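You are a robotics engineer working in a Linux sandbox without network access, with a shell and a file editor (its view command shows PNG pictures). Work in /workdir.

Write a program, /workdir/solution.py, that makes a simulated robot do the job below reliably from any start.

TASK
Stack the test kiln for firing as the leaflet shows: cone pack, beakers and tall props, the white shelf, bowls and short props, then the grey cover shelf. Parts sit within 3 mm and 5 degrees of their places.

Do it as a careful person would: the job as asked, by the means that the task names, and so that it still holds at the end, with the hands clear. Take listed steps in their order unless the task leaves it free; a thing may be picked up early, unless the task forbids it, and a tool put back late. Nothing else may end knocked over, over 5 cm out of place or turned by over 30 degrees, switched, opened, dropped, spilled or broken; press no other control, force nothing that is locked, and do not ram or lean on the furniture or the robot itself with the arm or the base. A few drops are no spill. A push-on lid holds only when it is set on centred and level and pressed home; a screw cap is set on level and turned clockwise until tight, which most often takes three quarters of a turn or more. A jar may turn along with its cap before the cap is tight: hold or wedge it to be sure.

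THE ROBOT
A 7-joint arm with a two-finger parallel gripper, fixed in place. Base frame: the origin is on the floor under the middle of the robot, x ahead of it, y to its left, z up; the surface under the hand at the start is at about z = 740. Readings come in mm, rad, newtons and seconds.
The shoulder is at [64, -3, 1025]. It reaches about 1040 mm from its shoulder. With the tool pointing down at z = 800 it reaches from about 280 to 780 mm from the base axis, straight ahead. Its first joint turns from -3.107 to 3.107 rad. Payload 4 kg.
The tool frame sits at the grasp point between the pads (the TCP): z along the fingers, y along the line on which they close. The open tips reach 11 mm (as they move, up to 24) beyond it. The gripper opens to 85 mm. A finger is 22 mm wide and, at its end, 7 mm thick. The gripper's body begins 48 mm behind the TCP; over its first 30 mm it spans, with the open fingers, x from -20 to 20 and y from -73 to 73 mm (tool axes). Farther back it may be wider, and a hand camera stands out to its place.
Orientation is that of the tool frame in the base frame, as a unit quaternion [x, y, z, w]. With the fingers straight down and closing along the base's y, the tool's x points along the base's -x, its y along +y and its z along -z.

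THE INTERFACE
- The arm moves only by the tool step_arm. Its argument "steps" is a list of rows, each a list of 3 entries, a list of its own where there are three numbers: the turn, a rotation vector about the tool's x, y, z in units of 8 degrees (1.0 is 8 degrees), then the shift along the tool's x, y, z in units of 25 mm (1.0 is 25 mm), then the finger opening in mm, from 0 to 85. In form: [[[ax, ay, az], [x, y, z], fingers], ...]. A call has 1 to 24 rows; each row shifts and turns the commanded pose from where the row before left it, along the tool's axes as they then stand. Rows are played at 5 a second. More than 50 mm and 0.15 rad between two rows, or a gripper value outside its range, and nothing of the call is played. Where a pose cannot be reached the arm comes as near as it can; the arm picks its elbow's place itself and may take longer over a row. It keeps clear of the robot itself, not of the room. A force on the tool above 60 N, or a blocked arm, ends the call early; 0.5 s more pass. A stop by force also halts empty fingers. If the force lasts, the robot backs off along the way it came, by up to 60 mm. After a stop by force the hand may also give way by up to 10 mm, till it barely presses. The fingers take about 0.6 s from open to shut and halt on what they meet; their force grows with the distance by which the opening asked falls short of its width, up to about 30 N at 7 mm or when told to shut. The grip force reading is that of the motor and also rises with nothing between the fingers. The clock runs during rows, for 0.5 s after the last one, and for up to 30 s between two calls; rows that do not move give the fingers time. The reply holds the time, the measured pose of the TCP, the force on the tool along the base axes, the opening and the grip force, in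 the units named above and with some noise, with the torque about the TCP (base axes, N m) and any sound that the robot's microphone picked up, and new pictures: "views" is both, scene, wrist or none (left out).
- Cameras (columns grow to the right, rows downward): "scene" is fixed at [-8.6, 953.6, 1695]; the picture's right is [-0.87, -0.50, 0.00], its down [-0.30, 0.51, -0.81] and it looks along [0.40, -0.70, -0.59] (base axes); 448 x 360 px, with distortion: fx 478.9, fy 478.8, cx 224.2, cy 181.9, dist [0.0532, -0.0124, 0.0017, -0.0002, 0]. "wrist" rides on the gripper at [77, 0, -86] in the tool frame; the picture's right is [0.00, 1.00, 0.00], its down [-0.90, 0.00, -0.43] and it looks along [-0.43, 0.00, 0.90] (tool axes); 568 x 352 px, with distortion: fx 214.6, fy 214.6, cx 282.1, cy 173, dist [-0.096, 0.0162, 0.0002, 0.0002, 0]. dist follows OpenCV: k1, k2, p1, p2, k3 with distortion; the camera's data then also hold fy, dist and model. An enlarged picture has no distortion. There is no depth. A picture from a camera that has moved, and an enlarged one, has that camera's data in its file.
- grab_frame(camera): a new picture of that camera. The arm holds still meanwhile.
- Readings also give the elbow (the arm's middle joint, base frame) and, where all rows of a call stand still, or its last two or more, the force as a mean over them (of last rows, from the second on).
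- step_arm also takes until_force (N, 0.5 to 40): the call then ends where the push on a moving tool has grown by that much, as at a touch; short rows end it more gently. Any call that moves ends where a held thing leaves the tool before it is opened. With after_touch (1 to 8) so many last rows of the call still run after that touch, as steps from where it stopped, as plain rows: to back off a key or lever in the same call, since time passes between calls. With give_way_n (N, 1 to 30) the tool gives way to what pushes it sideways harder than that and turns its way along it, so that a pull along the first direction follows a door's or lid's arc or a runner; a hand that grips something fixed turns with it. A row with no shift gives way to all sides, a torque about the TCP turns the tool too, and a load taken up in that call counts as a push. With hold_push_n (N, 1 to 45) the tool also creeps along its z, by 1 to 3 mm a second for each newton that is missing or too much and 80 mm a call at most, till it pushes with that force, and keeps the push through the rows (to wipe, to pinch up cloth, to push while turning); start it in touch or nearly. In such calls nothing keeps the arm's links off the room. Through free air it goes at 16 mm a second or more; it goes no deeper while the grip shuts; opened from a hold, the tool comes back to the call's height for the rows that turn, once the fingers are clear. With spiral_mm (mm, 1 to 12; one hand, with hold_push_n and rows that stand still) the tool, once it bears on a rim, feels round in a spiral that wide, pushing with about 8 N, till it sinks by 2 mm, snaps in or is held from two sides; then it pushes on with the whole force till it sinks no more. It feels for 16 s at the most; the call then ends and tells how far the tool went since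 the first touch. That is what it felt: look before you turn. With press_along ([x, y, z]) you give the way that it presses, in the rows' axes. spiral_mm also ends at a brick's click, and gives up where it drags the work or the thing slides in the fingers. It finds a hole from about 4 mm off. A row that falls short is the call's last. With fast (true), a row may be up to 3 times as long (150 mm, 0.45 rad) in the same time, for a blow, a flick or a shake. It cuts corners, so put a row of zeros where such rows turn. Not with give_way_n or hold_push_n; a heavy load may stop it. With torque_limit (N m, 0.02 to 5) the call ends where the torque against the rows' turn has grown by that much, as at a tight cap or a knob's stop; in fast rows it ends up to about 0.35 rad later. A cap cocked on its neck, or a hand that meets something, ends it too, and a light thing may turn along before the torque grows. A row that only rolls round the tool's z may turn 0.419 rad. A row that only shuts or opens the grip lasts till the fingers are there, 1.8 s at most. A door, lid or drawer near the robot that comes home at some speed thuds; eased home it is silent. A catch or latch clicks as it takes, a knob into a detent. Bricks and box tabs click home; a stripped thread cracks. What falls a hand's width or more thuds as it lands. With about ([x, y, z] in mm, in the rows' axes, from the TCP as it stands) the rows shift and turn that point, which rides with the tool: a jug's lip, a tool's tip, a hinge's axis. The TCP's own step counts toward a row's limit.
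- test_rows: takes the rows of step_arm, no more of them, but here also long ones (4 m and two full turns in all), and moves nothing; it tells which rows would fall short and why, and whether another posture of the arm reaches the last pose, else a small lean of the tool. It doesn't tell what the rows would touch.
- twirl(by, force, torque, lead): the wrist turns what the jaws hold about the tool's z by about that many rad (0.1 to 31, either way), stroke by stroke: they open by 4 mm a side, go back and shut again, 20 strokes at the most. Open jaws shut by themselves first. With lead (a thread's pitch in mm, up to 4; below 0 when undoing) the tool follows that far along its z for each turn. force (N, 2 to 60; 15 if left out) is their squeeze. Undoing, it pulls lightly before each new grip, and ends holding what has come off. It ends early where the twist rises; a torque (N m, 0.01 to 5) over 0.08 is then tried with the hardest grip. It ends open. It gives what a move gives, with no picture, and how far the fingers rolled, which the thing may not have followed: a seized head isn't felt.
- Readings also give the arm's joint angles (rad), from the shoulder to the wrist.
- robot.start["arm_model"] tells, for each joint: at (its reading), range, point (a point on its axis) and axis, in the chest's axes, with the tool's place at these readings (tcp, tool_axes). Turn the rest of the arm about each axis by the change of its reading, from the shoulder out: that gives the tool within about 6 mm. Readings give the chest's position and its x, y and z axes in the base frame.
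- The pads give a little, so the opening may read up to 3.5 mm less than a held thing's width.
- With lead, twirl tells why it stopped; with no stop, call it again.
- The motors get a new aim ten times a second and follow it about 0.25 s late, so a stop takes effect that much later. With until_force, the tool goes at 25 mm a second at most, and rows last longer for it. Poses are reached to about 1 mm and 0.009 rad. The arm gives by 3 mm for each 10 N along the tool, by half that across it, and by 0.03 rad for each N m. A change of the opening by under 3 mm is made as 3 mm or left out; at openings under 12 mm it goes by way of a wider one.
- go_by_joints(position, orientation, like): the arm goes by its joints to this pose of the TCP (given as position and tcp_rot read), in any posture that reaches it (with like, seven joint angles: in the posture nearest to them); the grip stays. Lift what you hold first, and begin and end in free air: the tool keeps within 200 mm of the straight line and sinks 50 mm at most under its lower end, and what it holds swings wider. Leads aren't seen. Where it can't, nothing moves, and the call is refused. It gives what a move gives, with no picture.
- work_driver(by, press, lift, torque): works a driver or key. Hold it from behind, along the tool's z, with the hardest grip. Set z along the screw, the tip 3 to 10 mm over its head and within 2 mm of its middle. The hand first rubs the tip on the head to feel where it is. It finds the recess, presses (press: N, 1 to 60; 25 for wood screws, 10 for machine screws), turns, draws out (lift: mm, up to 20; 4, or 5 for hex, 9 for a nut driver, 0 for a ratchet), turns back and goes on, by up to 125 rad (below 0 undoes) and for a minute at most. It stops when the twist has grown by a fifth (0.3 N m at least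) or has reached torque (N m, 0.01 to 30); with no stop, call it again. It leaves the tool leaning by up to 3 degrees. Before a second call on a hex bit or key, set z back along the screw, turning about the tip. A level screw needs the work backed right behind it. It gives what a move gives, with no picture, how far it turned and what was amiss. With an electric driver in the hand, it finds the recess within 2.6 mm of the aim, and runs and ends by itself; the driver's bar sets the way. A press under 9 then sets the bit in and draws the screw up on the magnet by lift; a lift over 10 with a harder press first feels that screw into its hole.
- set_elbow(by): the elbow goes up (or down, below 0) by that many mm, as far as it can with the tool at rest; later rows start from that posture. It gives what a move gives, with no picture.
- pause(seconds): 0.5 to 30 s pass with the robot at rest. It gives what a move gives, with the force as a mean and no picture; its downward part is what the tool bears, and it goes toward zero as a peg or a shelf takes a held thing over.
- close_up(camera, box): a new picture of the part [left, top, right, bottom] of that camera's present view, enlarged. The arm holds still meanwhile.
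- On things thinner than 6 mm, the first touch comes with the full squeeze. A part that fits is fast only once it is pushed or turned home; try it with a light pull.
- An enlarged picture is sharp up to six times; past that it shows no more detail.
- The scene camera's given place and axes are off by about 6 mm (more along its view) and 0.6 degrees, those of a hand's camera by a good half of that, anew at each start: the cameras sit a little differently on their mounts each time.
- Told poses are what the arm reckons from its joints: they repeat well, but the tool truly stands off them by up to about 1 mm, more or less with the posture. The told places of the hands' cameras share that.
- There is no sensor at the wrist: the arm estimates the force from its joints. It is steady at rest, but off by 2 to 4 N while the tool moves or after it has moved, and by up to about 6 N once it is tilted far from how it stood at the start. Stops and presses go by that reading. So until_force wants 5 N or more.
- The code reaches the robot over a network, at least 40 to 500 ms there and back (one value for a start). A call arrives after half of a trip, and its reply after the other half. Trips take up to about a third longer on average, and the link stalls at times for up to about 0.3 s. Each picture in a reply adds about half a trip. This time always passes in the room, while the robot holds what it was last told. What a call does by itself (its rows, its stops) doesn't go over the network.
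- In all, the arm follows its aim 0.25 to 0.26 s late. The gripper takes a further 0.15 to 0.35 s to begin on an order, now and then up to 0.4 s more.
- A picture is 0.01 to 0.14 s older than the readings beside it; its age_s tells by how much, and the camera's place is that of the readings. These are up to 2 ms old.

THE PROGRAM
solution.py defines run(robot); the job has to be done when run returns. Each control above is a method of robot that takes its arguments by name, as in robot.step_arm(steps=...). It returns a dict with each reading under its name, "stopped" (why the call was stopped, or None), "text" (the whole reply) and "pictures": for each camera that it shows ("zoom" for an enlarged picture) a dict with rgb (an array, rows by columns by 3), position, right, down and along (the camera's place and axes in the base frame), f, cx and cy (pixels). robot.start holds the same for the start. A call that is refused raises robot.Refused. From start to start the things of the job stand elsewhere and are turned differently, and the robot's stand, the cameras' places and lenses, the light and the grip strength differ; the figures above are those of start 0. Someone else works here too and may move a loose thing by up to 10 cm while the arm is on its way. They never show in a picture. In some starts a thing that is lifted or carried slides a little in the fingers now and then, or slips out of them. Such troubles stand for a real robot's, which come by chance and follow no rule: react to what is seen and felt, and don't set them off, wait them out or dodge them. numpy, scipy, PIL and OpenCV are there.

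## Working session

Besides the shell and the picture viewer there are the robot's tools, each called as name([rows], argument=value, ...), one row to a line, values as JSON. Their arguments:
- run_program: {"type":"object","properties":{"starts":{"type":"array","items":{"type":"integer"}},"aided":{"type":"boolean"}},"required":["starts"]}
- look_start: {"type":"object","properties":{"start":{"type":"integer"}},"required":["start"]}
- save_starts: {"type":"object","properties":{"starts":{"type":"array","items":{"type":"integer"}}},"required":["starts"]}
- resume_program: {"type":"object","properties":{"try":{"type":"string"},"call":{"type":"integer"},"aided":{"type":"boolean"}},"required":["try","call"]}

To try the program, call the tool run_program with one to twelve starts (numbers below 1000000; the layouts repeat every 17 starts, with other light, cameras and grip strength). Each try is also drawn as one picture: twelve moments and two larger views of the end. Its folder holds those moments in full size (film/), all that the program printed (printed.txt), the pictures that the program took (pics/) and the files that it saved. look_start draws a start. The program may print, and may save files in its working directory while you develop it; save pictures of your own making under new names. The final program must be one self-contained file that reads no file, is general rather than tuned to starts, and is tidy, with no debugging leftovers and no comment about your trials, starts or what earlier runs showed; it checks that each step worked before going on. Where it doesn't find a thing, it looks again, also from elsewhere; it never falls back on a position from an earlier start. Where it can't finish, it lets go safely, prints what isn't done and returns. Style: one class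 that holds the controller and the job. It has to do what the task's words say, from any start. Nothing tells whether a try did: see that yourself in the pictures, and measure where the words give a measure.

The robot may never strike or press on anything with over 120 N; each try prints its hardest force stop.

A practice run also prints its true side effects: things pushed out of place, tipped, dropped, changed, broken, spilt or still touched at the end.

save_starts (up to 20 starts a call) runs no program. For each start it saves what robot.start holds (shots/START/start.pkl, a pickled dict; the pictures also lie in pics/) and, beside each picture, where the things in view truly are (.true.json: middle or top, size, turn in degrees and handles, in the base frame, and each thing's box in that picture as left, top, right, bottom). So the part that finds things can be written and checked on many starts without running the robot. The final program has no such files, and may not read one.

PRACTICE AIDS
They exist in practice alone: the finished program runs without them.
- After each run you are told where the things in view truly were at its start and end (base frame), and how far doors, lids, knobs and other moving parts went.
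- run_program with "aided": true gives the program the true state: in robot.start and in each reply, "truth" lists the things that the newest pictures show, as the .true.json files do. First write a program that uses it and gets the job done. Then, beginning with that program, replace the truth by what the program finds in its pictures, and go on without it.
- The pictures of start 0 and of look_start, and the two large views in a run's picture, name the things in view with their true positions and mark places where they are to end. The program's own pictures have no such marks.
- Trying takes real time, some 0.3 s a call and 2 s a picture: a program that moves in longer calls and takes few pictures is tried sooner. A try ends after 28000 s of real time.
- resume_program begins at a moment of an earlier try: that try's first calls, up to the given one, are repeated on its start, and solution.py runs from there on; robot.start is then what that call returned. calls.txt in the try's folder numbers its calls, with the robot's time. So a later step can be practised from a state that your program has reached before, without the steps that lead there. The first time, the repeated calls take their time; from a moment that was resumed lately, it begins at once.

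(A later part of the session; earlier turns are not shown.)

```bash
cd /workdir; cat dev/see.py
```

```text
    # ---- the parts' shapes ----

    @staticmethod
    def loft(rings, painted):
        """Points on the edges of the surface through these closed rings. Each row holds the point, the way along
        the edge, the normals on its two sides, whether it is a crease and whether it has the part's colour."""
        rings = np.array(rings, float)
        ahead = np.roll(rings, -1, axis=1)
        normals = np.cross(ahead[1:] - rings[:-1], rings[1:] - ahead[:-1])
        normals /= np.linalg.norm(normals, axis=-1, keepdims=True)
        rows = []
        for i, j in np.ndindex(len(rings) - 2, rings.shape[1]):
            edges = [(ahead[i + 1, j], normals[i, j], i in (0, len(rings) - 3))]
            if i + 3 < len(rings):
                edges.append((rings[i + 2, j], normals[i + 1, j - 1], False))
            for end, beside, outermost in edges:
                start, normal = rings[i + 1, j], normals[i + 1, j]
                count, crease = int(np.ceil(np.linalg.norm(end - start) / 4.2)), outermost or beside @ normal < 0.75
                rows += [[*(start + (end - start) * (k + 0.5) / count), *((end - start) / count), *beside, *normal, crease, painted]
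                         for k in range(count)]
        return np.array(rows)

    def edge_model(self, kind):
        def solid(rings, painted=True):
            first, last = ((ring + ring.mean(0)) / 2 for ring in (rings[0], rings[-1]))
            return self.loft([first, *rings, last], painted)

        if kind.shape == "round":
            return solid([self.circle(radius * 1.002, z, count=36)[0] for radius, z in kind.profile])
        if kind.shape == "pack":
            bearings = (np.arange(4)[:, None] * 90 + [0, 30, 60, 90]).ravel() * DEG
            core = np.repeat([(1, 1, 0), (-1, 1, 0), (-1, -1, 0), (1, -1, 0)], 4, axis=0) * (PACK_SIZE / 2 - PACK_EDGE)
            base = [core + PACK_EDGE * np.cos(a) * self.heading(bearings)
                    + (PACK_SIZE[2] / 2 + np.sign(a) * (PACK_SIZE[2] / 2 - PACK_EDGE) + PACK_EDGE * np.sin(a)) * UP
                    for a in np.array([-75, -45, -15, 15, 45, 75]) * DEG]
            base = [base[0] * [0.01, 0.01, 1], *base, base[-1] * [0.01, 0.01, 1]]
            corners = self.heading(THIRDS - np.pi / 2)
            cones = [solid([corners * radius + (x, 0, z) for radius, z in CONE_PROFILE], False) for x in CONE_PLACES]
            return np.vstack([solid(base), *cones])
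        edge = np.arcsin(SPOKE_WIDTH / 2 / SHELF_HOLE)
        window = np.vstack([SHELF_HOLE * self.heading(np.linspace(120 * DEG - edge, edge, 16)),
                            SPOKE_WIDTH / np.sqrt(3) * self.heading(60 * DEG)])
        wider = 2 * window - window.mean(0)
        top = kind.height * UP
        parts = [self.loft(np.array([wider, window, window + top, wider + top]) @ self.spin(a).T, False) for a in THIRDS]
        return np.vstack([solid([self.circle(kind.radius, z, count=72)[0] for z in (0, kind.height)], False), *parts])

    # ---- seeing the parts ----

    @staticmethod
    def chroma(rgb):
        red, green, blue = np.moveaxis(np.log(rgb + 6), -1, 0)
        return np.stack([red - green, (red + green) / 2 - blue], -1)

    def develop(self, view):
        """Adds to a picture what the search for parts works on."""
        smooth = cv2.GaussianBlur(view.rgb, (0, 0), np.clip(view.f / 400, 0.5, 1.3))
        tint = (self.chroma(smooth) - self.cast).astype(np.float32)
        view.tone, view.clear, view.colours = np.log(smooth + 12), self.unhidden(view), {}
        view.hue = np.degrees(np.arctan2(tint[..., 1], tint[..., 0])) % 360
        view.saturation = np.linalg.norm(tint, axis=-1)
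        return view

    @staticmethod
    def colour(view, name):
        """How much each pixel has the colour of this kind of part."""
        if name not in view.colours:
            low, high, pale = KINDS[name].colour or (-9, 369, 1e-9)
            view.colours[name] = (np.clip((view.saturation / pale - 1) / 0.75, 0, 1)
                                  * np.clip(np.minimum(view.hue - low, high - view.hue) / 4 + 0.6, 0, 1))
        return view.colours[name]

    def polarity(self, view, name, pixels, outward):
        """1 at edges that may be the outline of a part of this kind, and little where its colour is stronger outside."""
        inside, outside = (self.sample(self.colour(view, name), side) * self.sample(view.saturation, side)
                           for side in (pixels - outward, pixels + outward))
        return np.clip(((inside + 0.05) / (outside + 0.05) - 0.55) / 0.3, 0.1, 1)

    def in_sight(self, points, eye, posts):
        """Whether none of the upright cylinders stands between these points and the camera above them."""
        rays, offsets = (eye - points)[:, None], posts[:, :2] - points[:, None, :2]
        enter, leave = (np.clip((z - points[:, 2:]) / np.maximum(rays[..., 2], 1), 0, 1) for z in (posts[:, 4], posts[:, 2] - 2))
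        nearest = np.clip((offsets * rays[..., :2]).sum(-1) / ((rays[..., :2] ** 2).sum(-1) + 1e-6), enter, leave)
        return ~((leave > enter) & (np.linalg.norm(offsets - nearest[..., None] * rays[..., :2], axis=-1) < posts[:, 3])).any(1)

    def contour(self, thing, view, posts):
        """The thing's edges that the camera sees: points in the base frame, the way outward across them in the picture,
        their lengths as seen, and the pixels to a millimetre."""
        model, eye = self.models[thing.kind], self.camera(view)[0]
        sight = (eye - thing.point) @ thing.turn - model[:, :3]
        front, back = ((model[:, k:k + 3] * sight).sum(1) > 0 for k in (6, 9))
        shown = (front != back) | (front & (model[:, 12] > 0))
        model, outline = model[shown], (front != back)[shown]
        points = model[:, :3] @ thing.turn.T + thing.point
        along, outward = (self.project(view, points + way @ thing.turn.T) - self.project(view, points)
                          for way in (model[:, 3:6], model[:, 6:9] + model[:, 9:12]))
        length = np.linalg.norm(along, axis=1) + 1e-6
        across = along[:, ::-1] * [1, -1] / length[:, None]
        across[(across * outward).sum(1) < 0] *= -1
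        scale = view.f / max((thing.point - eye) @ view.axes[2], 40)
        length = np.minimum(length / scale, 5)
        return Record(points=points, across=across, painted=model[:, 13] > 0, outline=outline, scale=scale,
                      weight=length * self.in_sight(points, eye, posts), whole=length.sum())

    def likeness(self, thing, views, posts, shifts=np.zeros((1, 3)), slack=1.3):
        """For each shift of the thing, the share of its contour that shows as an edge of its colour, and how many
        whole views of it that share rests on."""
        found, seen = np.zeros(len(shifts)), np.zeros(len(shifts))
        for view in views:
            edges = self.contour(thing, view, posts)
            pixels = self.project(view, edges.points + shifts[:, None])
            weight = edges.weight * self.sample(view.clear, pixels) / edges.whole
            if not weight.any():
                continue
            step, colour = edges.across * max(1.2, slack * edges.scale), self.colour(view, thing.kind)
            contrast = np.linalg.norm(self.sample(view.tone, pixels + step) - self.sample(view.tone, pixels - step), axis=-1)
            inside, outside = self.sample(colour, pixels - step), self.sample(colour, pixels + step)
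            painted = np.where(edges.outline, inside * self.polarity(view, thing.kind, pixels, step), np.maximum(inside, outside))
            found += (weight * np.minimum(contrast / 0.3, 1) * np.where(edges.painted, painted, 1)).sum(1)
            seen += weight.sum(1)
        return found / (seen + 0.05), seen

    def coloured_share(self, thing, views):
        """The share of the thing's visible surface that has its colour, and how much of the surface that is."""
        model, posts = self.models[thing.kind], self.obstacles(thing)
        points = model[:, :3] @ thing.turn.T + thing.point
        found = seen = 0.0
        for view in views:
            eye, pixels = self.camera(view)[0], self.project(view, points)
            facing = ((model[:, 9:12] @ thing.turn.T) * (eye - points)).sum(1) > 0.3 * np.linalg.norm(eye - thing.point)
            weight = facing * model[:, 13] * self.in_sight(points, eye, posts) * self.sample(view.clear, pixels)
            found, seen = found + weight @ self.sample(self.colour(view, thing.kind), pixels), seen + weight.sum()
        return found / (seen + 1), seen / len(model)

    @staticmethod
    def shifted(thing, twist, pivot):
        turn = Rotation.from_rotvec(twist[3:]).as_matrix()
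        return Record(kind=thing.kind, point=pivot + turn @ (thing.point - pivot) + twist[:3], turn=turn @ thing.turn)

    def refine(self, thing, views, posts, freedom, pivot=None, prior=None):
        """Fits the thing's contour to the edges in the pictures. Each row of freedom is a way in which it may
        differ from its pose so far: a shift and a turn about the pivot, as large as is to be expected."""
        pivot = thing.point if pivot is None else pivot
        amounts = np.zeros(len(freedom)) if prior is None else prior
        fitted = self.shifted(thing, amounts @ freedom, pivot)
        for reach in (3.0, 2.0, 1.2, 0.8):
            slopes, gaps, weights = [], [], []
            for view in views:
                edges = self.contour(fitted, view, posts)
                span = max(1.6, reach * edges.scale)
                offsets = np.linspace(-span, span, 25)
                pixels = self.project(view, edges.points)
                lines = pixels[:, None] + offsets[:, None] * edges.across[:, None]
                step = edges.across[:, None] * 0.8
                contrast = np.linalg.norm(self.sample(view.tone, lines + step) - self.sample(view.tone, lines - step), axis=-1)
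                contrast *= np.where((edges.outline & edges.painted)[:, None], self.polarity(view, thing.kind, lines, 2.5 * step), 1)
                best = (contrast * (1 - 0.6 * (offsets / span) ** 2)).argmax(1)[:, None]
                peak = np.maximum(contrast - 0.7 * np.take_along_axis(contrast, best, 1), 1e-9)
                peak *= abs(offsets - offsets[best]) < 2
                moves = freedom[:, None, :3] + np.cross(freedom[:, None, 3:], edges.points - pivot)
                slope = ((self.project(view, edges.points + 0.01 * moves) - pixels) * edges.across).sum(-1).T * 100
                blur = np.hypot(0.5, 0.15 * edges.scale)
                slopes.append(slope / blur)
                gaps.append((peak * offsets).sum(1) / peak.sum(1) / blur)
                weights.append(edges.weight / 12 * self.sample(view.clear, lines).min(1) * np.clip(contrast.max(1) / 0.15 - 0.2, 0, 1))
            slopes, gaps, weights = np.vstack(slopes), np.concatenate(gaps), np.concatenate(weights)
            change = np.zeros(len(freedom))
            for _ in range(5):
                trust = weights / (1 + ((gaps - slopes @ change) / (1.2 * reach)) ** 2)
                change = np.linalg.solve(slopes.T * trust @ slopes + np.eye(len(freedom)), slopes.T * trust @ gaps - amounts)
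            amounts = amounts + change
            fitted = self.shifted(thing, amounts @ freedom, pivot)
        return fitted

    def postures(self, name, fallen):
        """The ways in which a part stands, or lies when it has fallen: its turn and its origin's height over the ground."""
        kind, yaws = KINDS[name], np.arange(0, 360, 15) * DEG
        if not fallen:
            return [(self.spin(yaw), 0.0) for yaw in {"round": yaws[:1], "pack": yaws[:12], "shelf": yaws[:8]}[kind.shape]]
        if kind.shape == "round":
            (low_radius, low), (high_radius, high) = kind.profile[1:3]
            tipped = Rotation.from_euler("y", np.pi / 2 - np.arctan2(high_radius - low_radius, high - low)).as_matrix()
        else:
            tipped = Rotation.from_euler("x", np.pi / 2).as_matrix()
        lift = -(self.models[name][:, :3] @ tipped[2]).min()
        if "prop" in name:
            return [(self.spin(yaw) @ tipped, lift) for yaw in yaws[:12]]
        return [(self.spin(yaw) @ tipped, lift) for yaw in yaws] + [(FINGERS_DOWN, kind.height)] * (kind.shape == "round")

    @staticmethod
    def resting(name, spot, turn, lift):
        """A part in this posture with its middle over the spot."""
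        return Record(kind=name, point=spot + lift * UP - turn[:, 2] * [1, 1, 0] * KINDS[name].height / 2, turn=turn)

    @staticmethod
    def middle(thing):
        return thing.point + thing.turn[:, 2] * KINDS[thing.kind].height / 2

    def best_fit(self, guesses, views, posts, reach, loose=False):
        """The guess that fits the pictures best once it is shifted by up to reach and refined, with its likeness.
        A loose thing may also be tilted or stand higher or lower."""
        steps = np.linspace(-reach, reach, 2 * int(np.ceil(reach / 3)) + 1)
        shifts = np.stack(np.meshgrid(steps, steps, 0), -1).reshape(-1, 3)
        rough = []
        for guess in guesses:
            share, seen = self.likeness(guess, views, posts, shifts, 2.0)
            share *= np.minimum(seen / (0.7 * seen.max() + 1e-6), 1)
            rough.append((share.max(), Record(kind=guess.kind, point=guess.point + shifts[share.argmax()], turn=guess.turn)))
        fits = []
        for _, guess in sorted(rough, key=lambda pair: -pair[0])[:3]:
            spins = KINDS[guess.kind].shape != "round" or abs(guess.turn[2, 2]) < 0.9
            freedom = np.diag([4, 4, 6 * loose, 0.15 * loose, 0.15 * loose, 0.15 * spins])
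            fit = self.refine(guess, views, posts, freedom, self.middle(guess))
            fit.likeness, fit.seen = (value[0] for value in self.likeness(fit, views, posts))
            fits.append(fit)
        return max(fits, key=lambda fit: self.likeness(fit, views, posts, slack=0.8)[0][0] + 0.02 * self.upright(fit))

    def on_table(self, points):
        local = (points - self.kiln.point) @ self.kiln.turn
        back = np.where(abs(local[..., 1]) < LEAFLET_SPAN, LEAFLET_FOOT, TABLE_BACK)
        return (local[..., 0] > -TABLE_FRONT) & (local[..., 0] < back) & (abs(local[..., 1]) < TABLE_HALF)

    def plans(self, views, images, z, centre, half, cell):
        """The mean of one image from each view on the level plane at z, where the hand does not hide it."""
        corner, size = centre[:2] - half, 2 * np.asarray(half)
        seen = sum(self.floor_plan(view, view.clear, corner, size, z, cell) for view in views)
        total = sum(self.floor_plan(view, view.clear * image, corner, size, z, cell) for view, image in zip(views, images))
        cells = np.stack(np.meshgrid(*(corner[i] + np.arange(0, size[i], cell) for i in (0, 1)), z, indexing="ij"), -1)[:, :, 0]
        return total / np.maximum(seen, 0.5), seen, cells

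    @staticmethod
    def peaks(score, cells, least, apart, count):
        spots = []
        while len(spots) < count and score.max() > least:
            spots.append(cells[np.unravel_index(score.argmax(), score.shape)])
            score = np.where(np.linalg.norm(cells - spots[-1], axis=-1) < apart, -np.inf, score)
        return spots

    def supports(self):
        """The level surfaces that small parts come to rest on, highest first: middle and radius."""
        shelves = [(thing.point + KINDS[thing.kind].height * UP, KINDS[thing.kind].radius)
                   for thing in self.things if KINDS[thing.kind].shape == "shelf"]
        levels = shelves + [(self.kiln.point, KILN_RADIUS), (self.kiln.point - KILN_HEIGHT * UP, TABLE_HALF * 1.5)]
        return sorted(levels, key=lambda level: -level[0][2])

    def coloured_spots(self, name, views):
        """Spots on the supports where the pictures show the colour of this kind of part, and no known part explains it."""
        images = []
        for view in views:
            images.append(self.colour(view, name).copy())
            for thing in self.things:
                if KINDS[thing.kind].colour == KINDS[name].colour:
                    pixels = self.project(view, self.models[thing.kind][:, :3] @ thing.turn.T + thing.point)
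                    cv2.fillConvexPoly(images[-1], cv2.convexHull(np.clip(pixels, -9000, 9000).astype(np.int32)), 0)
        spots = []
        for centre, radius in self.supports():
            share, seen, cells = self.plans(views, images, centre[2] + 11, centre, [min(radius, TABLE_FRONT), min(radius, TABLE_HALF)], 3.0)
            score = self.ring_mean(share, -9, 12, 3.0) * np.minimum(0.6 + 0.2 * seen, 1)
            score *= self.on_table(cells) & (np.linalg.norm((cells - centre)[..., :2], axis=-1) < radius)
            if radius > KILN_RADIUS:
                for x, y, _, taken in [(*self.kiln.point, KILN_RADIUS), *self.rests]:
                    score *= np.hypot(cells[..., 0] - x, cells[..., 1] - y) > taken
            spots += [spot - 11 * UP for spot in self.peaks(score, cells, 0.25, 26, 12)]
        return sorted(spots, key=lambda spot: spot[2])

    def shelf_spots(self, views):
        """Spots where the pictures show a pale disc with a darker middle, at the heights at which shelves lie."""
        spots = []
        for z in (self.table + REST_HEIGHT, self.kiln.point[2] + 100):
            light, seen, cells = self.plans(views, [view.tone.mean(-1) for view in views], z + 9, self.kiln.point, [TABLE_FRONT, TABLE_HALF], 3.0)
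            light = np.where(seen > 0.5, light, np.median(light[seen > 0.5]))
            hole, inner, outer, beyond = (self.ring_mean(light, *radii, 3.0) for radii in ((18, 38), (47, 62), (78, 90), (100, 112)))
            score = np.minimum(inner - hole, 2 * (outer - beyond)) * self.on_table(cells)
            spots += [spot - 9 * UP for spot in self.peaks(score, cells, 0.08, 100, 3)]
        return spots

    def overlaps(self, thing):
        balls = self.outline(thing)[:, :3] @ thing.turn.T + thing.point
        return any(np.linalg.norm(balls[:, None] - (self.outline(other)[:, :3] @ other.turn.T + other.point), axis=-1).min() < 3.5
                   or np.linalg.norm(self.middle(thing) - self.middle(other)) < 20 for other in self.things)

    def missing(self):
        return [name for name in KINDS if sum(thing.kind == name for thing in self.things) < PARTS.count(name)]

    def find_parts(self, views):
        """Adds to the known things those missing ones that the pictures show, standing or fallen."""
        if any(KINDS[name].shape == "shelf" for name in self.missing()):
            for spot in self.shelf_spots(views):
                guesses = [Record(kind="white shelf", point=spot, turn=turn) for turn, _ in self.postures("white shelf", False)]
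                fit = self.best_fit(guesses, views, self.obstacles(), 9)
                if fit.likeness < GOOD_FIT:
                    fit = self.best_fit([fit], views, self.obstacles(), 9, loose=True)
                fit.kind = self.shelf_kind(fit, views)
                self.admit(fit)
        for fit in self.candidates(views, fallen=False):
            if self.merit(fit) > SURE_FIT:
                self.admit(fit)
        for postures in [(False, True)] if self.begun else [(False,), (True,)]:
            fits = [fit for fallen in postures for fit in self.candidates(views, fallen)]
            for fit in sorted(fits, key=self.merit, reverse=True):
                self.admit(fit)

    def candidates(self, views, fallen):
        """Fits of a standing or a fallen part at each spot that has the colour of a missing one."""
        for colour in dict.fromkeys(KINDS[name].colour for name in self.missing() if KINDS[name].colour):
            names = [name for name in KINDS if KINDS[name].colour == colour]
            for spot in self.coloured_spots(names[0], views):
                if not set(names) & set(self.missing()):
                    break
                posts, probe = self.obstacles(), Record(kind=names[0], point=spot, turn=np.eye(3))
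                best = sorted(views, key=lambda view: np.linalg.norm(view.eye - spot) / 1000 - self.likeness(probe, [view], posts)[1][0])
                guesses = [self.resting(name, spot, *posture) for name in names for posture in self.postures(name, fallen)]
                yield self.best_fit(guesses, best[:3], posts, 21)

    def merit(self, fit):
        """How far a fit can be trusted: less if little of it is seen, or if a closer look has shown the like of it wrong."""
        wrong = sum(other.kind == fit.kind and np.linalg.norm(self.middle(other) - self.middle(fit)) < 12 for other in self.refuted)
        return fit.likeness - 0.1 * max(1.5 - fit.seen, 0) - 0.15 * wrong

    def shelf_kind(self, shelf, views):
        """Tells the shelves apart by how light they are against the table."""
        ratios = []
        for view in views:
            face = self.project(view, self.circle(55, 9)[0] @ shelf.turn.T + shelf.point)
            around = self.project(view, self.circle(190, 0, shelf.point * [1, 1, 0] + self.table * UP)[0])
            lights = [self.sample(view.tone, pixels).mean(-1)[self.sample(view.clear, pixels) > 0.9] for pixels in (face, around)]
            if min(map(len, lights)) > 12:
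                ratios.append(np.median(lights[0]) - np.median(lights[1]))
        return "white shelf" if ratios and np.median(ratios) > 0.47 else "grey shelf"

    def admit(self, fit):
        """Takes a good fit among the known things. What has fallen, or turns up once the work has begun, wants a closer look."""
        if (fit.likeness > GOOD_FIT and fit.seen > 0.3 and fit.kind in self.missing()
                and not self.overlaps(fit) and not self.covered(fit)):
            fit.place, fit.doubted = None, False
            fit.inspected = self.upright(fit) and fit.kind != "cone pack" and not self.begun
            self.things.append(fit)
        self.note('admit', fit, any(fit is t for t in self.things)) #DEV
```

```bash
cd /workdir; cat dev/job.py
```

```text
    # ---- keeping track of the parts ----

    @staticmethod
    def upright(thing):
        return thing.turn[2, 2] > 0.99

    def span(self, thing):
        """The heights of the thing's lowest and highest points."""
        heights = self.models[thing.kind][:, :3] @ thing.turn[2] + thing.point[2]
        return heights.min() - COLLAR_HEIGHT * (KINDS[thing.kind].shape == "shelf"), heights.max()

    def frame(self, thing, margin):
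        """Points round the thing that a close look has to take in."""
        kind = KINDS[thing.kind]
        return np.vstack([self.circle(kind.radius + margin, z, count=8)[0] for z in (-margin / 2, kind.height + margin / 2)]) @ thing.turn.T + thing.point

    def on_kiln(self):
        return [thing for thing in self.things if np.linalg.norm((self.middle(thing) - self.kiln.point)[:2]) < KILN_RADIUS]

    def covered(self, thing):
        """Whether a shelf of the stack lies over the thing."""
        return any(KINDS[other.kind].shape == "shelf" and other.point[2] > max(thing.point[2], self.kiln.point[2]) + 40
                   and np.linalg.norm((other.point - self.middle(thing))[:2]) < KINDS[other.kind].radius for other in self.things)

    def forget(self, thing):
        self.things = [other for other in self.things if other is not thing]

    def update(self, thing, views, reach, doubtful=False):
        """Measures the thing anew in these pictures; tells whether it is there, or None if they do not show its place.
        A doubtful thing may be the other way round and, if it has fallen, lie at any height and tilt."""
        guesses, loose, posts = [thing], doubtful and not self.upright(thing), self.obstacles(thing)
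        if self.covered(thing) or self.likeness(thing, views, posts)[1][0] < 0.2:
            return None
        if doubtful and "prop" not in thing.kind:
            on_end = KINDS[thing.kind].shape == "round" and abs(thing.turn[2, 2]) > 0.8
            guesses.append(self.shifted(thing, np.pi * np.eye(6)[3 if on_end else 5], self.middle(thing)))
        fit, moved = (self.best_fit(guesses, views, posts, shift, loose) for shift in (0, reach))
        if moved.likeness > fit.likeness + 0.06:
            fit = moved
        self.note('update', fit, thing) #DEV
        if fit.likeness < GOOD_FIT:
            return False
        thing.point, thing.turn = fit.point, fit.turn
        return True

    def view_from(self, point, side, height, points=None, back=0):
        """A picture of the point from this height over it, this far to its left and this far toward the robot,
        or from as much higher as is safe."""
        outward = self.azimuth(point)
        eye = point + height * UP + side * self.heading(outward + np.pi / 2) - back * self.heading(outward)
        options = np.array([(lift, yaw * DEG, lean * DEG, roll * DEG) for lift in (0, 30, 60, 100, 150)
                            for yaw in (0, -70, 70) for lean in (-12, 0, 14, 28) for roll in (-20, 0, 20)])
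        poses = np.array([self.eye_pose(eye + lift * UP, outward + yaw, lean, roll) for lift, yaw, lean, roll in options])
        turns = self.turn_of(poses)
        eyes = poses[:, :3] + turns @ self.eye
        right, down, along = self.eye_axes @ np.einsum("nij,ni->jn", turns, point - eyes)
        costs = ((right / along / 1.2) ** 2 + ((down / along + 0.15) / 0.6) ** 2 + np.linalg.norm(eyes - eye, axis=1) / 80
                 + options[:, 1:] ** 2 @ [0.3, 0.5, 1.0] + 100 * ~self.reachable(poses)
                 + 10 * np.maximum(25 - self.clearance(poses, self.moving_shape()), 0))
        self.travel(poses[costs.argmin()])
        return self.look(points)

    def neighbours_unmoved(self, point, busy):
        """Whether the things round this point still stand where they did, as far as a wide picture shows them."""
        view, posts = self.look(), self.cylinders(self.in_hand()) if self.held else self.cylinders(busy)
        shifts = np.mgrid[-2:3:2, -2:3:2, :1].reshape(3, -1).T
        for thing in self.things:
            if thing is not busy and not thing.doubted and not self.covered(thing) and np.linalg.norm(thing.point - point) < 170:
                others = [self.obstacles(thing), posts]
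                share, seen = self.likeness(thing, [view], np.vstack(others), shifts, 2.0)
                self.note('neighbour', thing, (share.max(), seen.mean())) #DEV
                if seen.mean() > 0.35 and share.max() < 0.4:
                    thing.doubted = True
                    return False
        return True

    def inspect(self, thing):
        """Measures the thing from two sides, with its height and tilt if it has fallen, or searches for it if it is not
        there; tells whether it was."""
        self.opening = 85.0
        height = 330 if KINDS[thing.kind].shape == "shelf" else 200
        views = [self.view_from(self.middle(thing), side, height, self.frame(thing, 16)) for side in (70, -70)]
        thing.inspected = self.update(thing, views, 9, doubtful=True) is not False
        if not thing.inspected:
            self.refuted.append(thing)
            self.search(thing)
        return thing.inspected

    def review(self, views):
        """Checks the known things against wide pictures and looks for the missing ones in them."""
        for thing in sorted(self.things, key=lambda thing: -thing.point[2]):
            before = thing.point, thing.turn
            there = self.update(thing, views, 6)
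            if there is False:
                self.forget(thing)
            elif np.linalg.norm(thing.point - before[0]) < 4.5:
                thing.point, thing.turn = before
            else:
                thing.place, thing.inspected = None, False
        self.find_parts(views)

    def survey(self):
        """Looks over the whole table, and again from other places while parts are missing; tells whether all are found."""
        for spots, height in SURVEYS:
            views = []
            for x, y in spots:
                self.travel(self.eye_pose(self.kiln.point + self.kiln.turn @ (x, y, height), 0.0, 14 * DEG))
                self.opening = 85.0
                views.append(self.look())
            self.review(views)
            if not self.missing():
                return True
        return False

    def search(self, thing):
        """Looks for a thing that is not where it was."""
        self.forget(thing)
        self.rise(max(0, self.table + 200 - self.pose()[2]), 25)
        self.opening = 85.0
        self.review([self.view_from(thing.point, side, 340) for side in (90, -90)])
        if self.missing():
            self.survey()

    # ---- grips ----

    def grips(self, name, turning):
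        """The ways to hold a part, as hand poses in its own frame: from above, or also from the side to turn it over.
        Grips of one family are alike but for the part's symmetry."""
        kind, grips = KINDS[name], []
        leans = np.arange(-180, 180, 7.5) if turning else np.arange(-10, 56, 2.5 if kind.shape == "shelf" else 5)
        for lean in leans * DEG:
            fingers = np.array([np.sin(lean), 0, -np.cos(lean)])
            if kind.shape == "round":
                holds = [(0.62 * kind.height, 4), (0.62 * kind.height, 10)] if turning else [(kind.height - kind.hold, kind.hold)]
                grips += [(height * UP + fingers * depth, yaw, lean, 2 * kind.radius, 16, (lean, depth), (depth < 5) / 2)
                          for height, depth in holds for yaw in np.arange(0, 360, 10) * DEG]
            elif kind.shape == "pack":
                for yaw, width in zip(np.arange(4) * np.pi / 2, PACK_SIZE[[1, 0, 1, 0]]):
                    grips += [(np.array([ahead * np.sin(lean), 0, 2.5 + 11 * abs(np.sin(lean))]), yaw, lean, width, 16,
                               (lean, yaw, ahead), (width == PACK_SIZE[0]) / 2 + (5 - ahead) / 10) for ahead in (5, -1)]
            elif 0 <= lean < 42 * DEG:
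                depth = max(2, 13 - 22 * np.sin(lean))
                sunk = 22 * np.cos(lean) + (depth + 22 * np.sin(lean)) * np.tan(lean)
                inner = 4.7 + min(3, (32.4 - sunk) / 2)
                for side, front in ((0, inner + sunk), (np.pi, -inner)):
                    tips = np.array([front - 11 * np.cos(lean), 0, kind.height - depth - 11 * np.sin(lean)])
                    grips += [(tips, yaw + side, lean, SPOKE_WIDTH, 7, (lean, side), 0) for yaw in THIRDS]
        return [Record(pose=np.array([*self.spin(yaw) @ (tips - self.tip(width) * np.array([np.sin(lean), 0, -np.cos(lean)])), yaw, 0, lean]),
                       width=width, opening=width + play, family=family, cost=cost)
                for tips, yaw, lean, width, play, family, cost in grips]

    def on(self, place, poses):
        """Hand poses given in the frame of a thing or a place, in the base frame."""
        return self.pose_of(poses[..., :3] @ place.turn.T + place.point, place.turn @ self.turn_of(poses))

    def grip_costs(self, grips, place, thing):
        """How awkward each grip is on the thing when it is at this place; infinite where it cannot be done."""
        poses = self.on(place, np.array([grip.pose for grip in grips]))
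        headroom = 30 if KINDS[thing.kind].shape == "shelf" else 60
        possible = ((abs(poses[:, 4]) < 0.45) & (abs(poses[:, 5]) < 1.2)
                    & self.reachable(poses, thing) & self.reachable(self.raised(poses, headroom), thing))
        ground = self.span(place)[0]
        gaps = np.full(len(grips), -1.0)
        for width, opening in {(grip.width, grip.opening) for grip in grips}:
            these = possible & np.array([grip.width == width for grip in grips])
            these[these] = self.lowest(poses[these], self.hand_shape(width)) > ground + 1.2
            if these.any():
                gaps[these] = self.clearance(poses[these], self.hand_shape(opening), thing, max(ground, place.point[2] * self.upright(place)))
        twist = abs(poses[:, 3] - self.azimuth(poses))
        strain = np.maximum(np.linalg.norm(self.wrist(poses), axis=1) - self.stretch(None)[1] + 20, 0) / 40
        costs = 0.5 * twist**2 + 8 * poses[:, 4] ** 2 + 2 * poses[:, 5] ** 2 + strain + 6 * np.exp(-np.maximum(gaps, 0) / 4)
        return np.where(gaps > 1, costs, np.inf)

    def choose_grip(self, thing, place, origin=None):
        """The best grip to take the thing by, and the grip of its family that it is set down by."""
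        origin = origin or thing
        grips = self.grips(thing.kind, min(origin.turn[2, 2], place.turn[2, 2]) < 0.8)
        taking, setting = self.grip_costs(grips, origin, thing), self.grip_costs(grips, place, thing)
        best = {}
        for index in np.argsort(-setting):
            best[grips[index].family] = index
        costs = taking + [setting[best[grip.family]] + grip.cost for grip in grips]
        if np.isinf(costs.min()):
            return None
        grip = grips[costs.argmin()]
        return Record(taking=grip, setting=grips[best[grip.family]], cost=costs.min())

    def spare_spots(self, thing):
        """Spots on the open table with room for the thing, the best first."""
        posts = self.obstacles(thing)
        spots = np.vstack([self.shoulder + reach * self.heading(np.arange(-70, 71, 5) * DEG) for reach in range(400, 660, 50)])
        spots[:, 2] = self.table
        radius = KINDS[thing.kind].radius
        spots = spots[(spots[:, 0] > self.kiln.point[0] - TABLE_FRONT + 70 + radius) & (abs(spots[:, 1] - self.kiln.point[1]) < 560)]
        room = (np.linalg.norm(spots[:, None, :2] - posts[:, :2], axis=-1) - posts[:, 3]).min(1) - radius
        merit = np.minimum(room, 70 if self.upright(thing) else 130) - 0.03 * np.linalg.norm(spots - thing.point, axis=1)
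        spots = self.peaks(np.where(room > 15, merit, -np.inf), spots, -np.inf, 90, 5)
        if KINDS[thing.kind].shape == "shelf":
            empty = [np.array(rest[:3]) for rest in self.rests if all(
                np.linalg.norm((other.point - rest[:3])[:2]) > radius + KINDS[other.kind].radius for other in self.things if other is not thing)]
            spots = empty + [spot + COLLAR_HEIGHT * UP for spot in spots]
        return spots

    def spare_place(self, thing):
        """Where and how to set the thing down so that it gets nearer to being put in its place: standing if that can
        be done, else lying so that it can be stood up next."""
        yaws = np.arange(0, 360, 30) * DEG if KINDS[thing.kind].shape != "round" else [0.0]
        spots, place = self.spare_spots(thing), next(place for place in self.places if place.kind == thing.kind)
        for lying in (False, True)[:1 + (thing.turn[2, 2] < 0.8)]:
            for spot in spots:
                standing = [Record(kind=thing.kind, point=spot, turn=self.spin(yaw)) for yaw in yaws]
                steps = [(step, [place]) for step in standing]
                if lying:
                    steps = [(self.resting(thing.kind, spot, *posture), standing[::3]) for posture in self.postures(thing.kind, True)[:24:3]]
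                options = []
                for step, goals in steps:
                    there = self.choose_grip(thing, step)
                    onward = [self.choose_grip(thing, goal, step) for goal in goals if there]
                    options += [(there.cost + plan.cost, step) for plan in onward if plan]
                    if there and not lying and not any(onward):
                        options.append((there.cost + 20, step))
                if options:
                    return min(options, key=lambda option: option[0])[1]
        return None

    def gets_boxed_in(self, thing):
        """Whether the stack, by the time the part is due, would leave the hand too little room at it."""
        top = max(place.point[2] for place in self.places if place.kind == thing.kind) + 55
        grips = self.grips(thing.kind, False)
        now = self.grip_costs(grips, thing, thing).min()
        self.rests.append((*self.kiln.point[:2], top, KINDS["white shelf"].radius))
        later = self.grip_costs(grips, thing, thing).min()
        self.rests.pop()
        return later > now + 1.2

    # ---- moving one part ----

    def approach(self, thing, place):
        """Brings the open hand just over the thing and aims it by a close look; gives the grips to use, or None."""
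        for _ in range(3):
            plan = self.choose_grip(thing, place)
            if plan is None:
                return None
            grip = plan.taking
            aim = self.on(thing, grip.pose)
            height = self.span(thing)[1] + 9 - self.lowest(aim[None], self.hand_shape(grip.opening))[0]
            self.opening = min(self.opening, grip.opening)
            if not self.travel(self.raised(aim, height)):
                return None
            self.fingers(grip.opening)
            if self.update(thing, [self.look(self.frame(thing, 10))], 6) is False or not self.neighbours_unmoved(thing.point, thing):
                self.search(thing)
                return None
            if self.near(self.on(thing, grip.pose), aim, 6, 0.12) and np.isfinite(self.grip_costs([grip], thing, thing)[0]):
                plan.height = height
                return plan
        return None

    def take(self, thing, plan):
        """Grips the thing and lifts it off; tells whether it is in the hand."""
        grip = plan.taking
        if self.descend(self.on(thing, grip.pose), plan.height - 3):
            self.fingers(0.0)
            self.note('shut', thing) #DEV
            if abs(self.reading["width"] - grip.width + 1) < 4:
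                turn = self.measured_turn()
                point = turn.T @ (thing.point - self.reading["position"])
                self.held = Record(thing=thing, width=self.reading["width"], turn=self.turn_of(grip.pose).T, point=point)
                self.held.point[1] = 0.0
                if KINDS[thing.kind].shape == "shelf" and abs(thing.point[2] - self.table - REST_HEIGHT) < 4 and len(self.rests) < 2:
                    self.rests.append((*thing.point, REST_RADIUS))
                thing.place = None
                self.rise(20, 8)
                return True
            self.fingers(grip.opening)
        self.rise(plan.height + 10)
        self.search(thing)
        return False

    def in_hand(self):
        turn = self.measured_turn()
        return Record(kind=self.held.thing.kind, point=self.reading["position"] + turn @ self.held.point, turn=turn @ self.held.turn)

    def measure_held(self, steady=False):
        """Looks at how the part sits in the fingers, in which it may have slid or, unless it hangs steady, swung."""
        thing, tcp, turn = self.in_hand(), np.array(self.reading["position"]), self.measured_turn()
        view, posts = self.look(np.vstack([self.frame(thing, 8), self.frame(thing, 8) - 18 * UP])), self.obstacles(self.held.thing)
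        ahead, across, _ = turn.T
        level = np.cross(across, UP)
        freedom = np.array([[*8 * UP, 0, 0, 0], [*1.0 * level, 0, 0, 0], [*0.3 * across, 0, 0, 0],
                            [0, 0, 0, *(0.015 if steady else 0.04) * across], [0, 0, 0, *0.01 * level], [0, 0, 0, *0.01 * UP]])
        slides = np.arange(-27, 5, 1.5)[:, None] * UP
        fits = []
        for swing in [0] if steady else [0, -1.5, 1.5, -3, 3, -5, 5, -8, 8]:
            shares = self.likeness(self.shifted(thing, swing * freedom[3], tcp), [view], posts, slides, 1.5)[0]
            for slide in [0 * UP] + self.peaks(shares, slides, 0, 4, 3 if steady else 1):
                fit = self.refine(thing, [view], posts, freedom, tcp, np.array([slide[2] / 8, 0, 0, swing, 0, 0]))
                risen = max(fit.point[2] - thing.point[2] - 1, 0)
                fit.likeness = self.likeness(fit, [view], posts, slack=0.8)[0][0] - 0.02 * abs(swing) - 0.02 * risen
                fits.append(fit)
        fit = max(fits, key=lambda fit: fit.likeness)
        self.note('held', fit, thing) #DEV
        if fit.likeness > 0.5:
            self.held.point, self.held.turn = turn.T @ (fit.point - tcp), turn.T @ fit.turn

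    def set_down(self, place, plan):
        """Sets the held part down at the place and lets go; tells whether it got there."""
        thing = self.held.thing
        wanted = self.turn_of(self.on(place, plan.setting.pose)) @ self.turn_of(plan.taking.pose).T

        def goal():
            turn = wanted @ self.held.turn.T
            return self.pose_of(place.point - 0.3 * UP - turn @ self.held.point, turn)

        if not self.travel(self.raised(goal(), 30)) or not self.neighbours_unmoved(place.point, thing):
            return False
        hanging = KINDS[thing.kind].shape == "round" and self.upright(thing) and self.upright(place)
        for steady in (hanging, False, False):
            self.measure_held(steady)
            self.descend(goal(), 12)
            self.note('down', self.in_hand(), place) #DEV
            if not self.holds():
                return False
            if self.pose()[2] < goal()[2] + 2.5:
                break
            self.rise(100 if hanging else 30)
        else:
            return False
        self.fingers(plan.setting.opening)
        self.held = None
        thing.point, thing.turn = place.point, wanted
        self.rise(self.span(thing)[1] + 22 - self.lowest(self.pose()[None], self.hand_shape(self.opening))[0], 12)
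        return True

    def let_go(self):
        """Puts what the hand still holds back where it came from, or else straight down."""
        if self.holds():
            thing = self.held.thing
            turn = thing.turn @ self.held.turn.T
            goal = self.pose_of(thing.point - turn @ self.held.point, turn)
            if not self.travel(self.raised(goal, 30)):
                goal = self.raised(self.pose(), self.table - self.span(self.in_hand())[0])
            self.descend(goal, min(12, self.pose()[2] - goal[2]))
        self.fingers(min(self.held.width + 14, 85))
        self.forget(self.held.thing)
        self.held = None
        self.rise(max(60, self.table + 200 - self.pose()[2]), 20)

    def offset(self, thing, place):
        """How far the thing is from the place, as a share of what is allowed."""
        shape, swing = KINDS[thing.kind].shape, place.turn.T @ thing.turn
        period = {"round": 1e-9, "pack": 2 * np.pi, "shelf": 120 * DEG}[shape]
        yaw = (np.arctan2(swing[1, 0], swing[0, 0]) + period / 2) % period - period / 2
        tilt = np.arccos(np.clip(swing[2, 2], -1, 1))
        return max(np.linalg.norm(thing.point - place.point) / 3, np.hypot(yaw, tilt) / (5 * DEG))

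    def carry(self, thing, place):
        """Moves the thing to the place, and sees afterward where it is."""
        self.note('carry', thing, place) #DEV
        self.begun = True
        plan, stood = self.approach(thing, place), self.upright(thing)
        if plan is None or not self.take(thing, plan):
            return
        if not self.set_down(place, plan):
            self.let_go()
            self.survey()
            return
        thing.inspected = stood and self.upright(thing)
        if self.update(thing, [self.look(self.frame(thing, 12))], 9) is False:
            self.forget(thing)
            self.survey()

    # ---- the job ----

    def lay_out(self):
        """The places of all parts, in the order in which they are filled."""
        shelf = KINDS["tall prop"].height
        upper = shelf + KINDS["white shelf"].height
        polar = ([(0, 0, 0)] + [(BEAKER_CIRCLE, a, 0) for a in BEAKER_PLACES.values()] + [(COLLAR_CIRCLE, a, 0) for a in THIRDS]
                 + [(0, 0, shelf)] + [(BOWL_CIRCLE, a + 60 * DEG, upper) for a in THIRDS] + [(COLLAR_CIRCLE, a, upper) for a in THIRDS]
                 + [(0, 0, upper + KINDS["short prop"].height)])
        for name, (radius, bearing, z) in zip(PARTS, polar):
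            point = self.kiln.point + self.kiln.turn @ (radius * self.heading(np.float64(bearing)) + z * UP)
            turn = self.kiln.turn @ self.spin(-np.pi / 2 * (name == "cone pack"))
            self.places.append(Record(kind=name, point=point, turn=turn, stage=z + (name != "cone pack"), tries=0))

    def open_places(self):
        """The places still to be filled. A part counts as placed when it is well within the tolerance, or just
        within it after several tries."""
        for place in self.places:
            for thing in self.things:
                if (thing.kind == place.kind and thing.place is None and not self.covered(thing)
                        and self.offset(thing, place) < (0.65 if place.tries < 3 else 0.9)):
                    thing.place = place
        return [place for place in self.places if not any(thing.place is place for thing in self.things)]

    def target(self, place):
        """The place as it is aimed at: what stands on the white shelf goes by where that shelf has come to lie."""
        shelf = next(thing for thing in self.things if thing.kind == "white shelf")
        if shelf.place is None or place.point[2] < shelf.point[2] + 5:
            return place
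        yaw = np.arctan2(*(shelf.place.turn.T @ shelf.turn)[1::-1, 0])
        moved = shelf.point + self.spin((yaw + 60 * DEG) % (120 * DEG) - 60 * DEG) @ (place.point - shelf.place.point)
        share = 0.5 if place.kind == "bowl" else 1.0
        return Record(kind=place.kind, point=place.point + share * (moved - place.point) * [1, 1, 0], turn=place.turn)

    def check_stack(self):
        """Looks into the stack from three sides; tells whether all that was placed and can be seen is still in its place."""
        placed = [thing for thing in self.things if thing.place]
        points = np.vstack([self.circle(115, z, self.kiln.point, 12)[0] for z in (0, max(self.span(thing)[1] for thing in placed) - self.kiln.point[2])])
        self.opening = 85.0
        views = [self.view_from(self.kiln.point, side, 290, points, back) for side, back in ((240, 0), (0, 220), (-240, 0))]
        sound = True
        for thing in placed:
            if self.covered(thing):
                share, seen = self.coloured_share(thing, views)
                self.note('covered', thing, (share, seen)) #DEV
                if seen > 0.03 and share < 0.5 and not thing.doubted:
                    thing.place, thing.doubted, sound = None, True, False
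            elif self.update(thing, views, 6) is False:
                self.forget(thing)
                sound = False
            elif self.offset(thing, thing.place) > 0.9:
                thing.place, sound = None, False
        if self.missing():
            self.find_parts(views)
        return sound

    def in_the_way(self, place):
        """The highest part on the kiln that has to come off before this place can be filled, if any."""
        blocking = [thing for thing in self.on_kiln() if (thing.place.stage > place.stage if thing.place else thing.kind != place.kind)]
        return max(blocking, key=lambda thing: self.span(thing)[1], default=None)

    def put_aside(self, thing):
        """A move of the thing to the open table or, where the hand has no room at it, of one of its neighbours."""
        def gap(other):
            return np.linalg.norm((self.middle(other) - self.middle(thing))[:2]) - KINDS[other.kind].radius

        beside = [other for other in self.things if other is not thing and gap(other) < 130
                  and abs(self.span(other)[0] - self.span(thing)[0]) < 40 and (other.place is None or other.point[2] > thing.point[2] - 25)]
        for other in [thing, *sorted(beside, key=gap)]:
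            spare = self.spare_place(other)
            if spare:
                return other, spare
        return thing, None

    def next_move(self, place):
        """The part to move next and where to, for this place to be filled."""
        if self.in_the_way(place):
            return self.put_aside(self.in_the_way(place))
        loose = [thing for thing in self.things if thing.place is None]
        for thing in loose:
            if thing.kind != place.kind and KINDS[thing.kind].shape == "round" and self.upright(thing) and self.gets_boxed_in(thing):
                spare = self.spare_place(thing)
                if spare:
                    return thing, spare
        thing = min((thing for thing in loose if thing.kind == place.kind), key=lambda thing: np.linalg.norm((thing.point - self.kiln.point)[:2]))
        if thing.turn[2, 2] < 0.8 or self.choose_grip(thing, self.target(place)) is None:
            return self.put_aside(thing)
        place.tries += 1
        return thing, self.target(place)

    def stack(self):
        """Fills the places in their order; gives the reason if it cannot go on."""
        if not self.measure_kiln():
            return "the kiln was not found"
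        self.lay_out()
        for _ in range(80):
            if self.missing() and not self.survey():
                return "not found: " + ", ".join(self.missing())
            if not all(thing.inspected or self.inspect(thing) for thing in self.things):
                continue
            waiting = self.open_places()
            if (not waiting or KINDS[waiting[0].kind].shape == "shelf") and not self.check_stack():
                continue
            if not waiting:
                return None
            thing, goal = self.next_move(waiting[0])
            if goal is None:
                return f"the hand finds no way to take the {thing.kind}"
            self.carry(thing, goal)
        return "too many tries"

    def run(self):
        try:
            self.unfold()
            trouble = self.stack()
            self.opening = 85.0
            self.unfold()
        except self.robot.Refused as refusal:
            trouble = f"a move was refused ({refusal})"
            if self.held:
                self.let_go()
        if trouble:
            undone = [place.kind for place in self.open_places()] if self.places else PARTS
            print(f"Not finished: {trouble}. Not in place: {', '.join(undone)}.")
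        else:
            print("The kiln is stacked.")


def run(robot):
    KilnStacker(robot).run()
```

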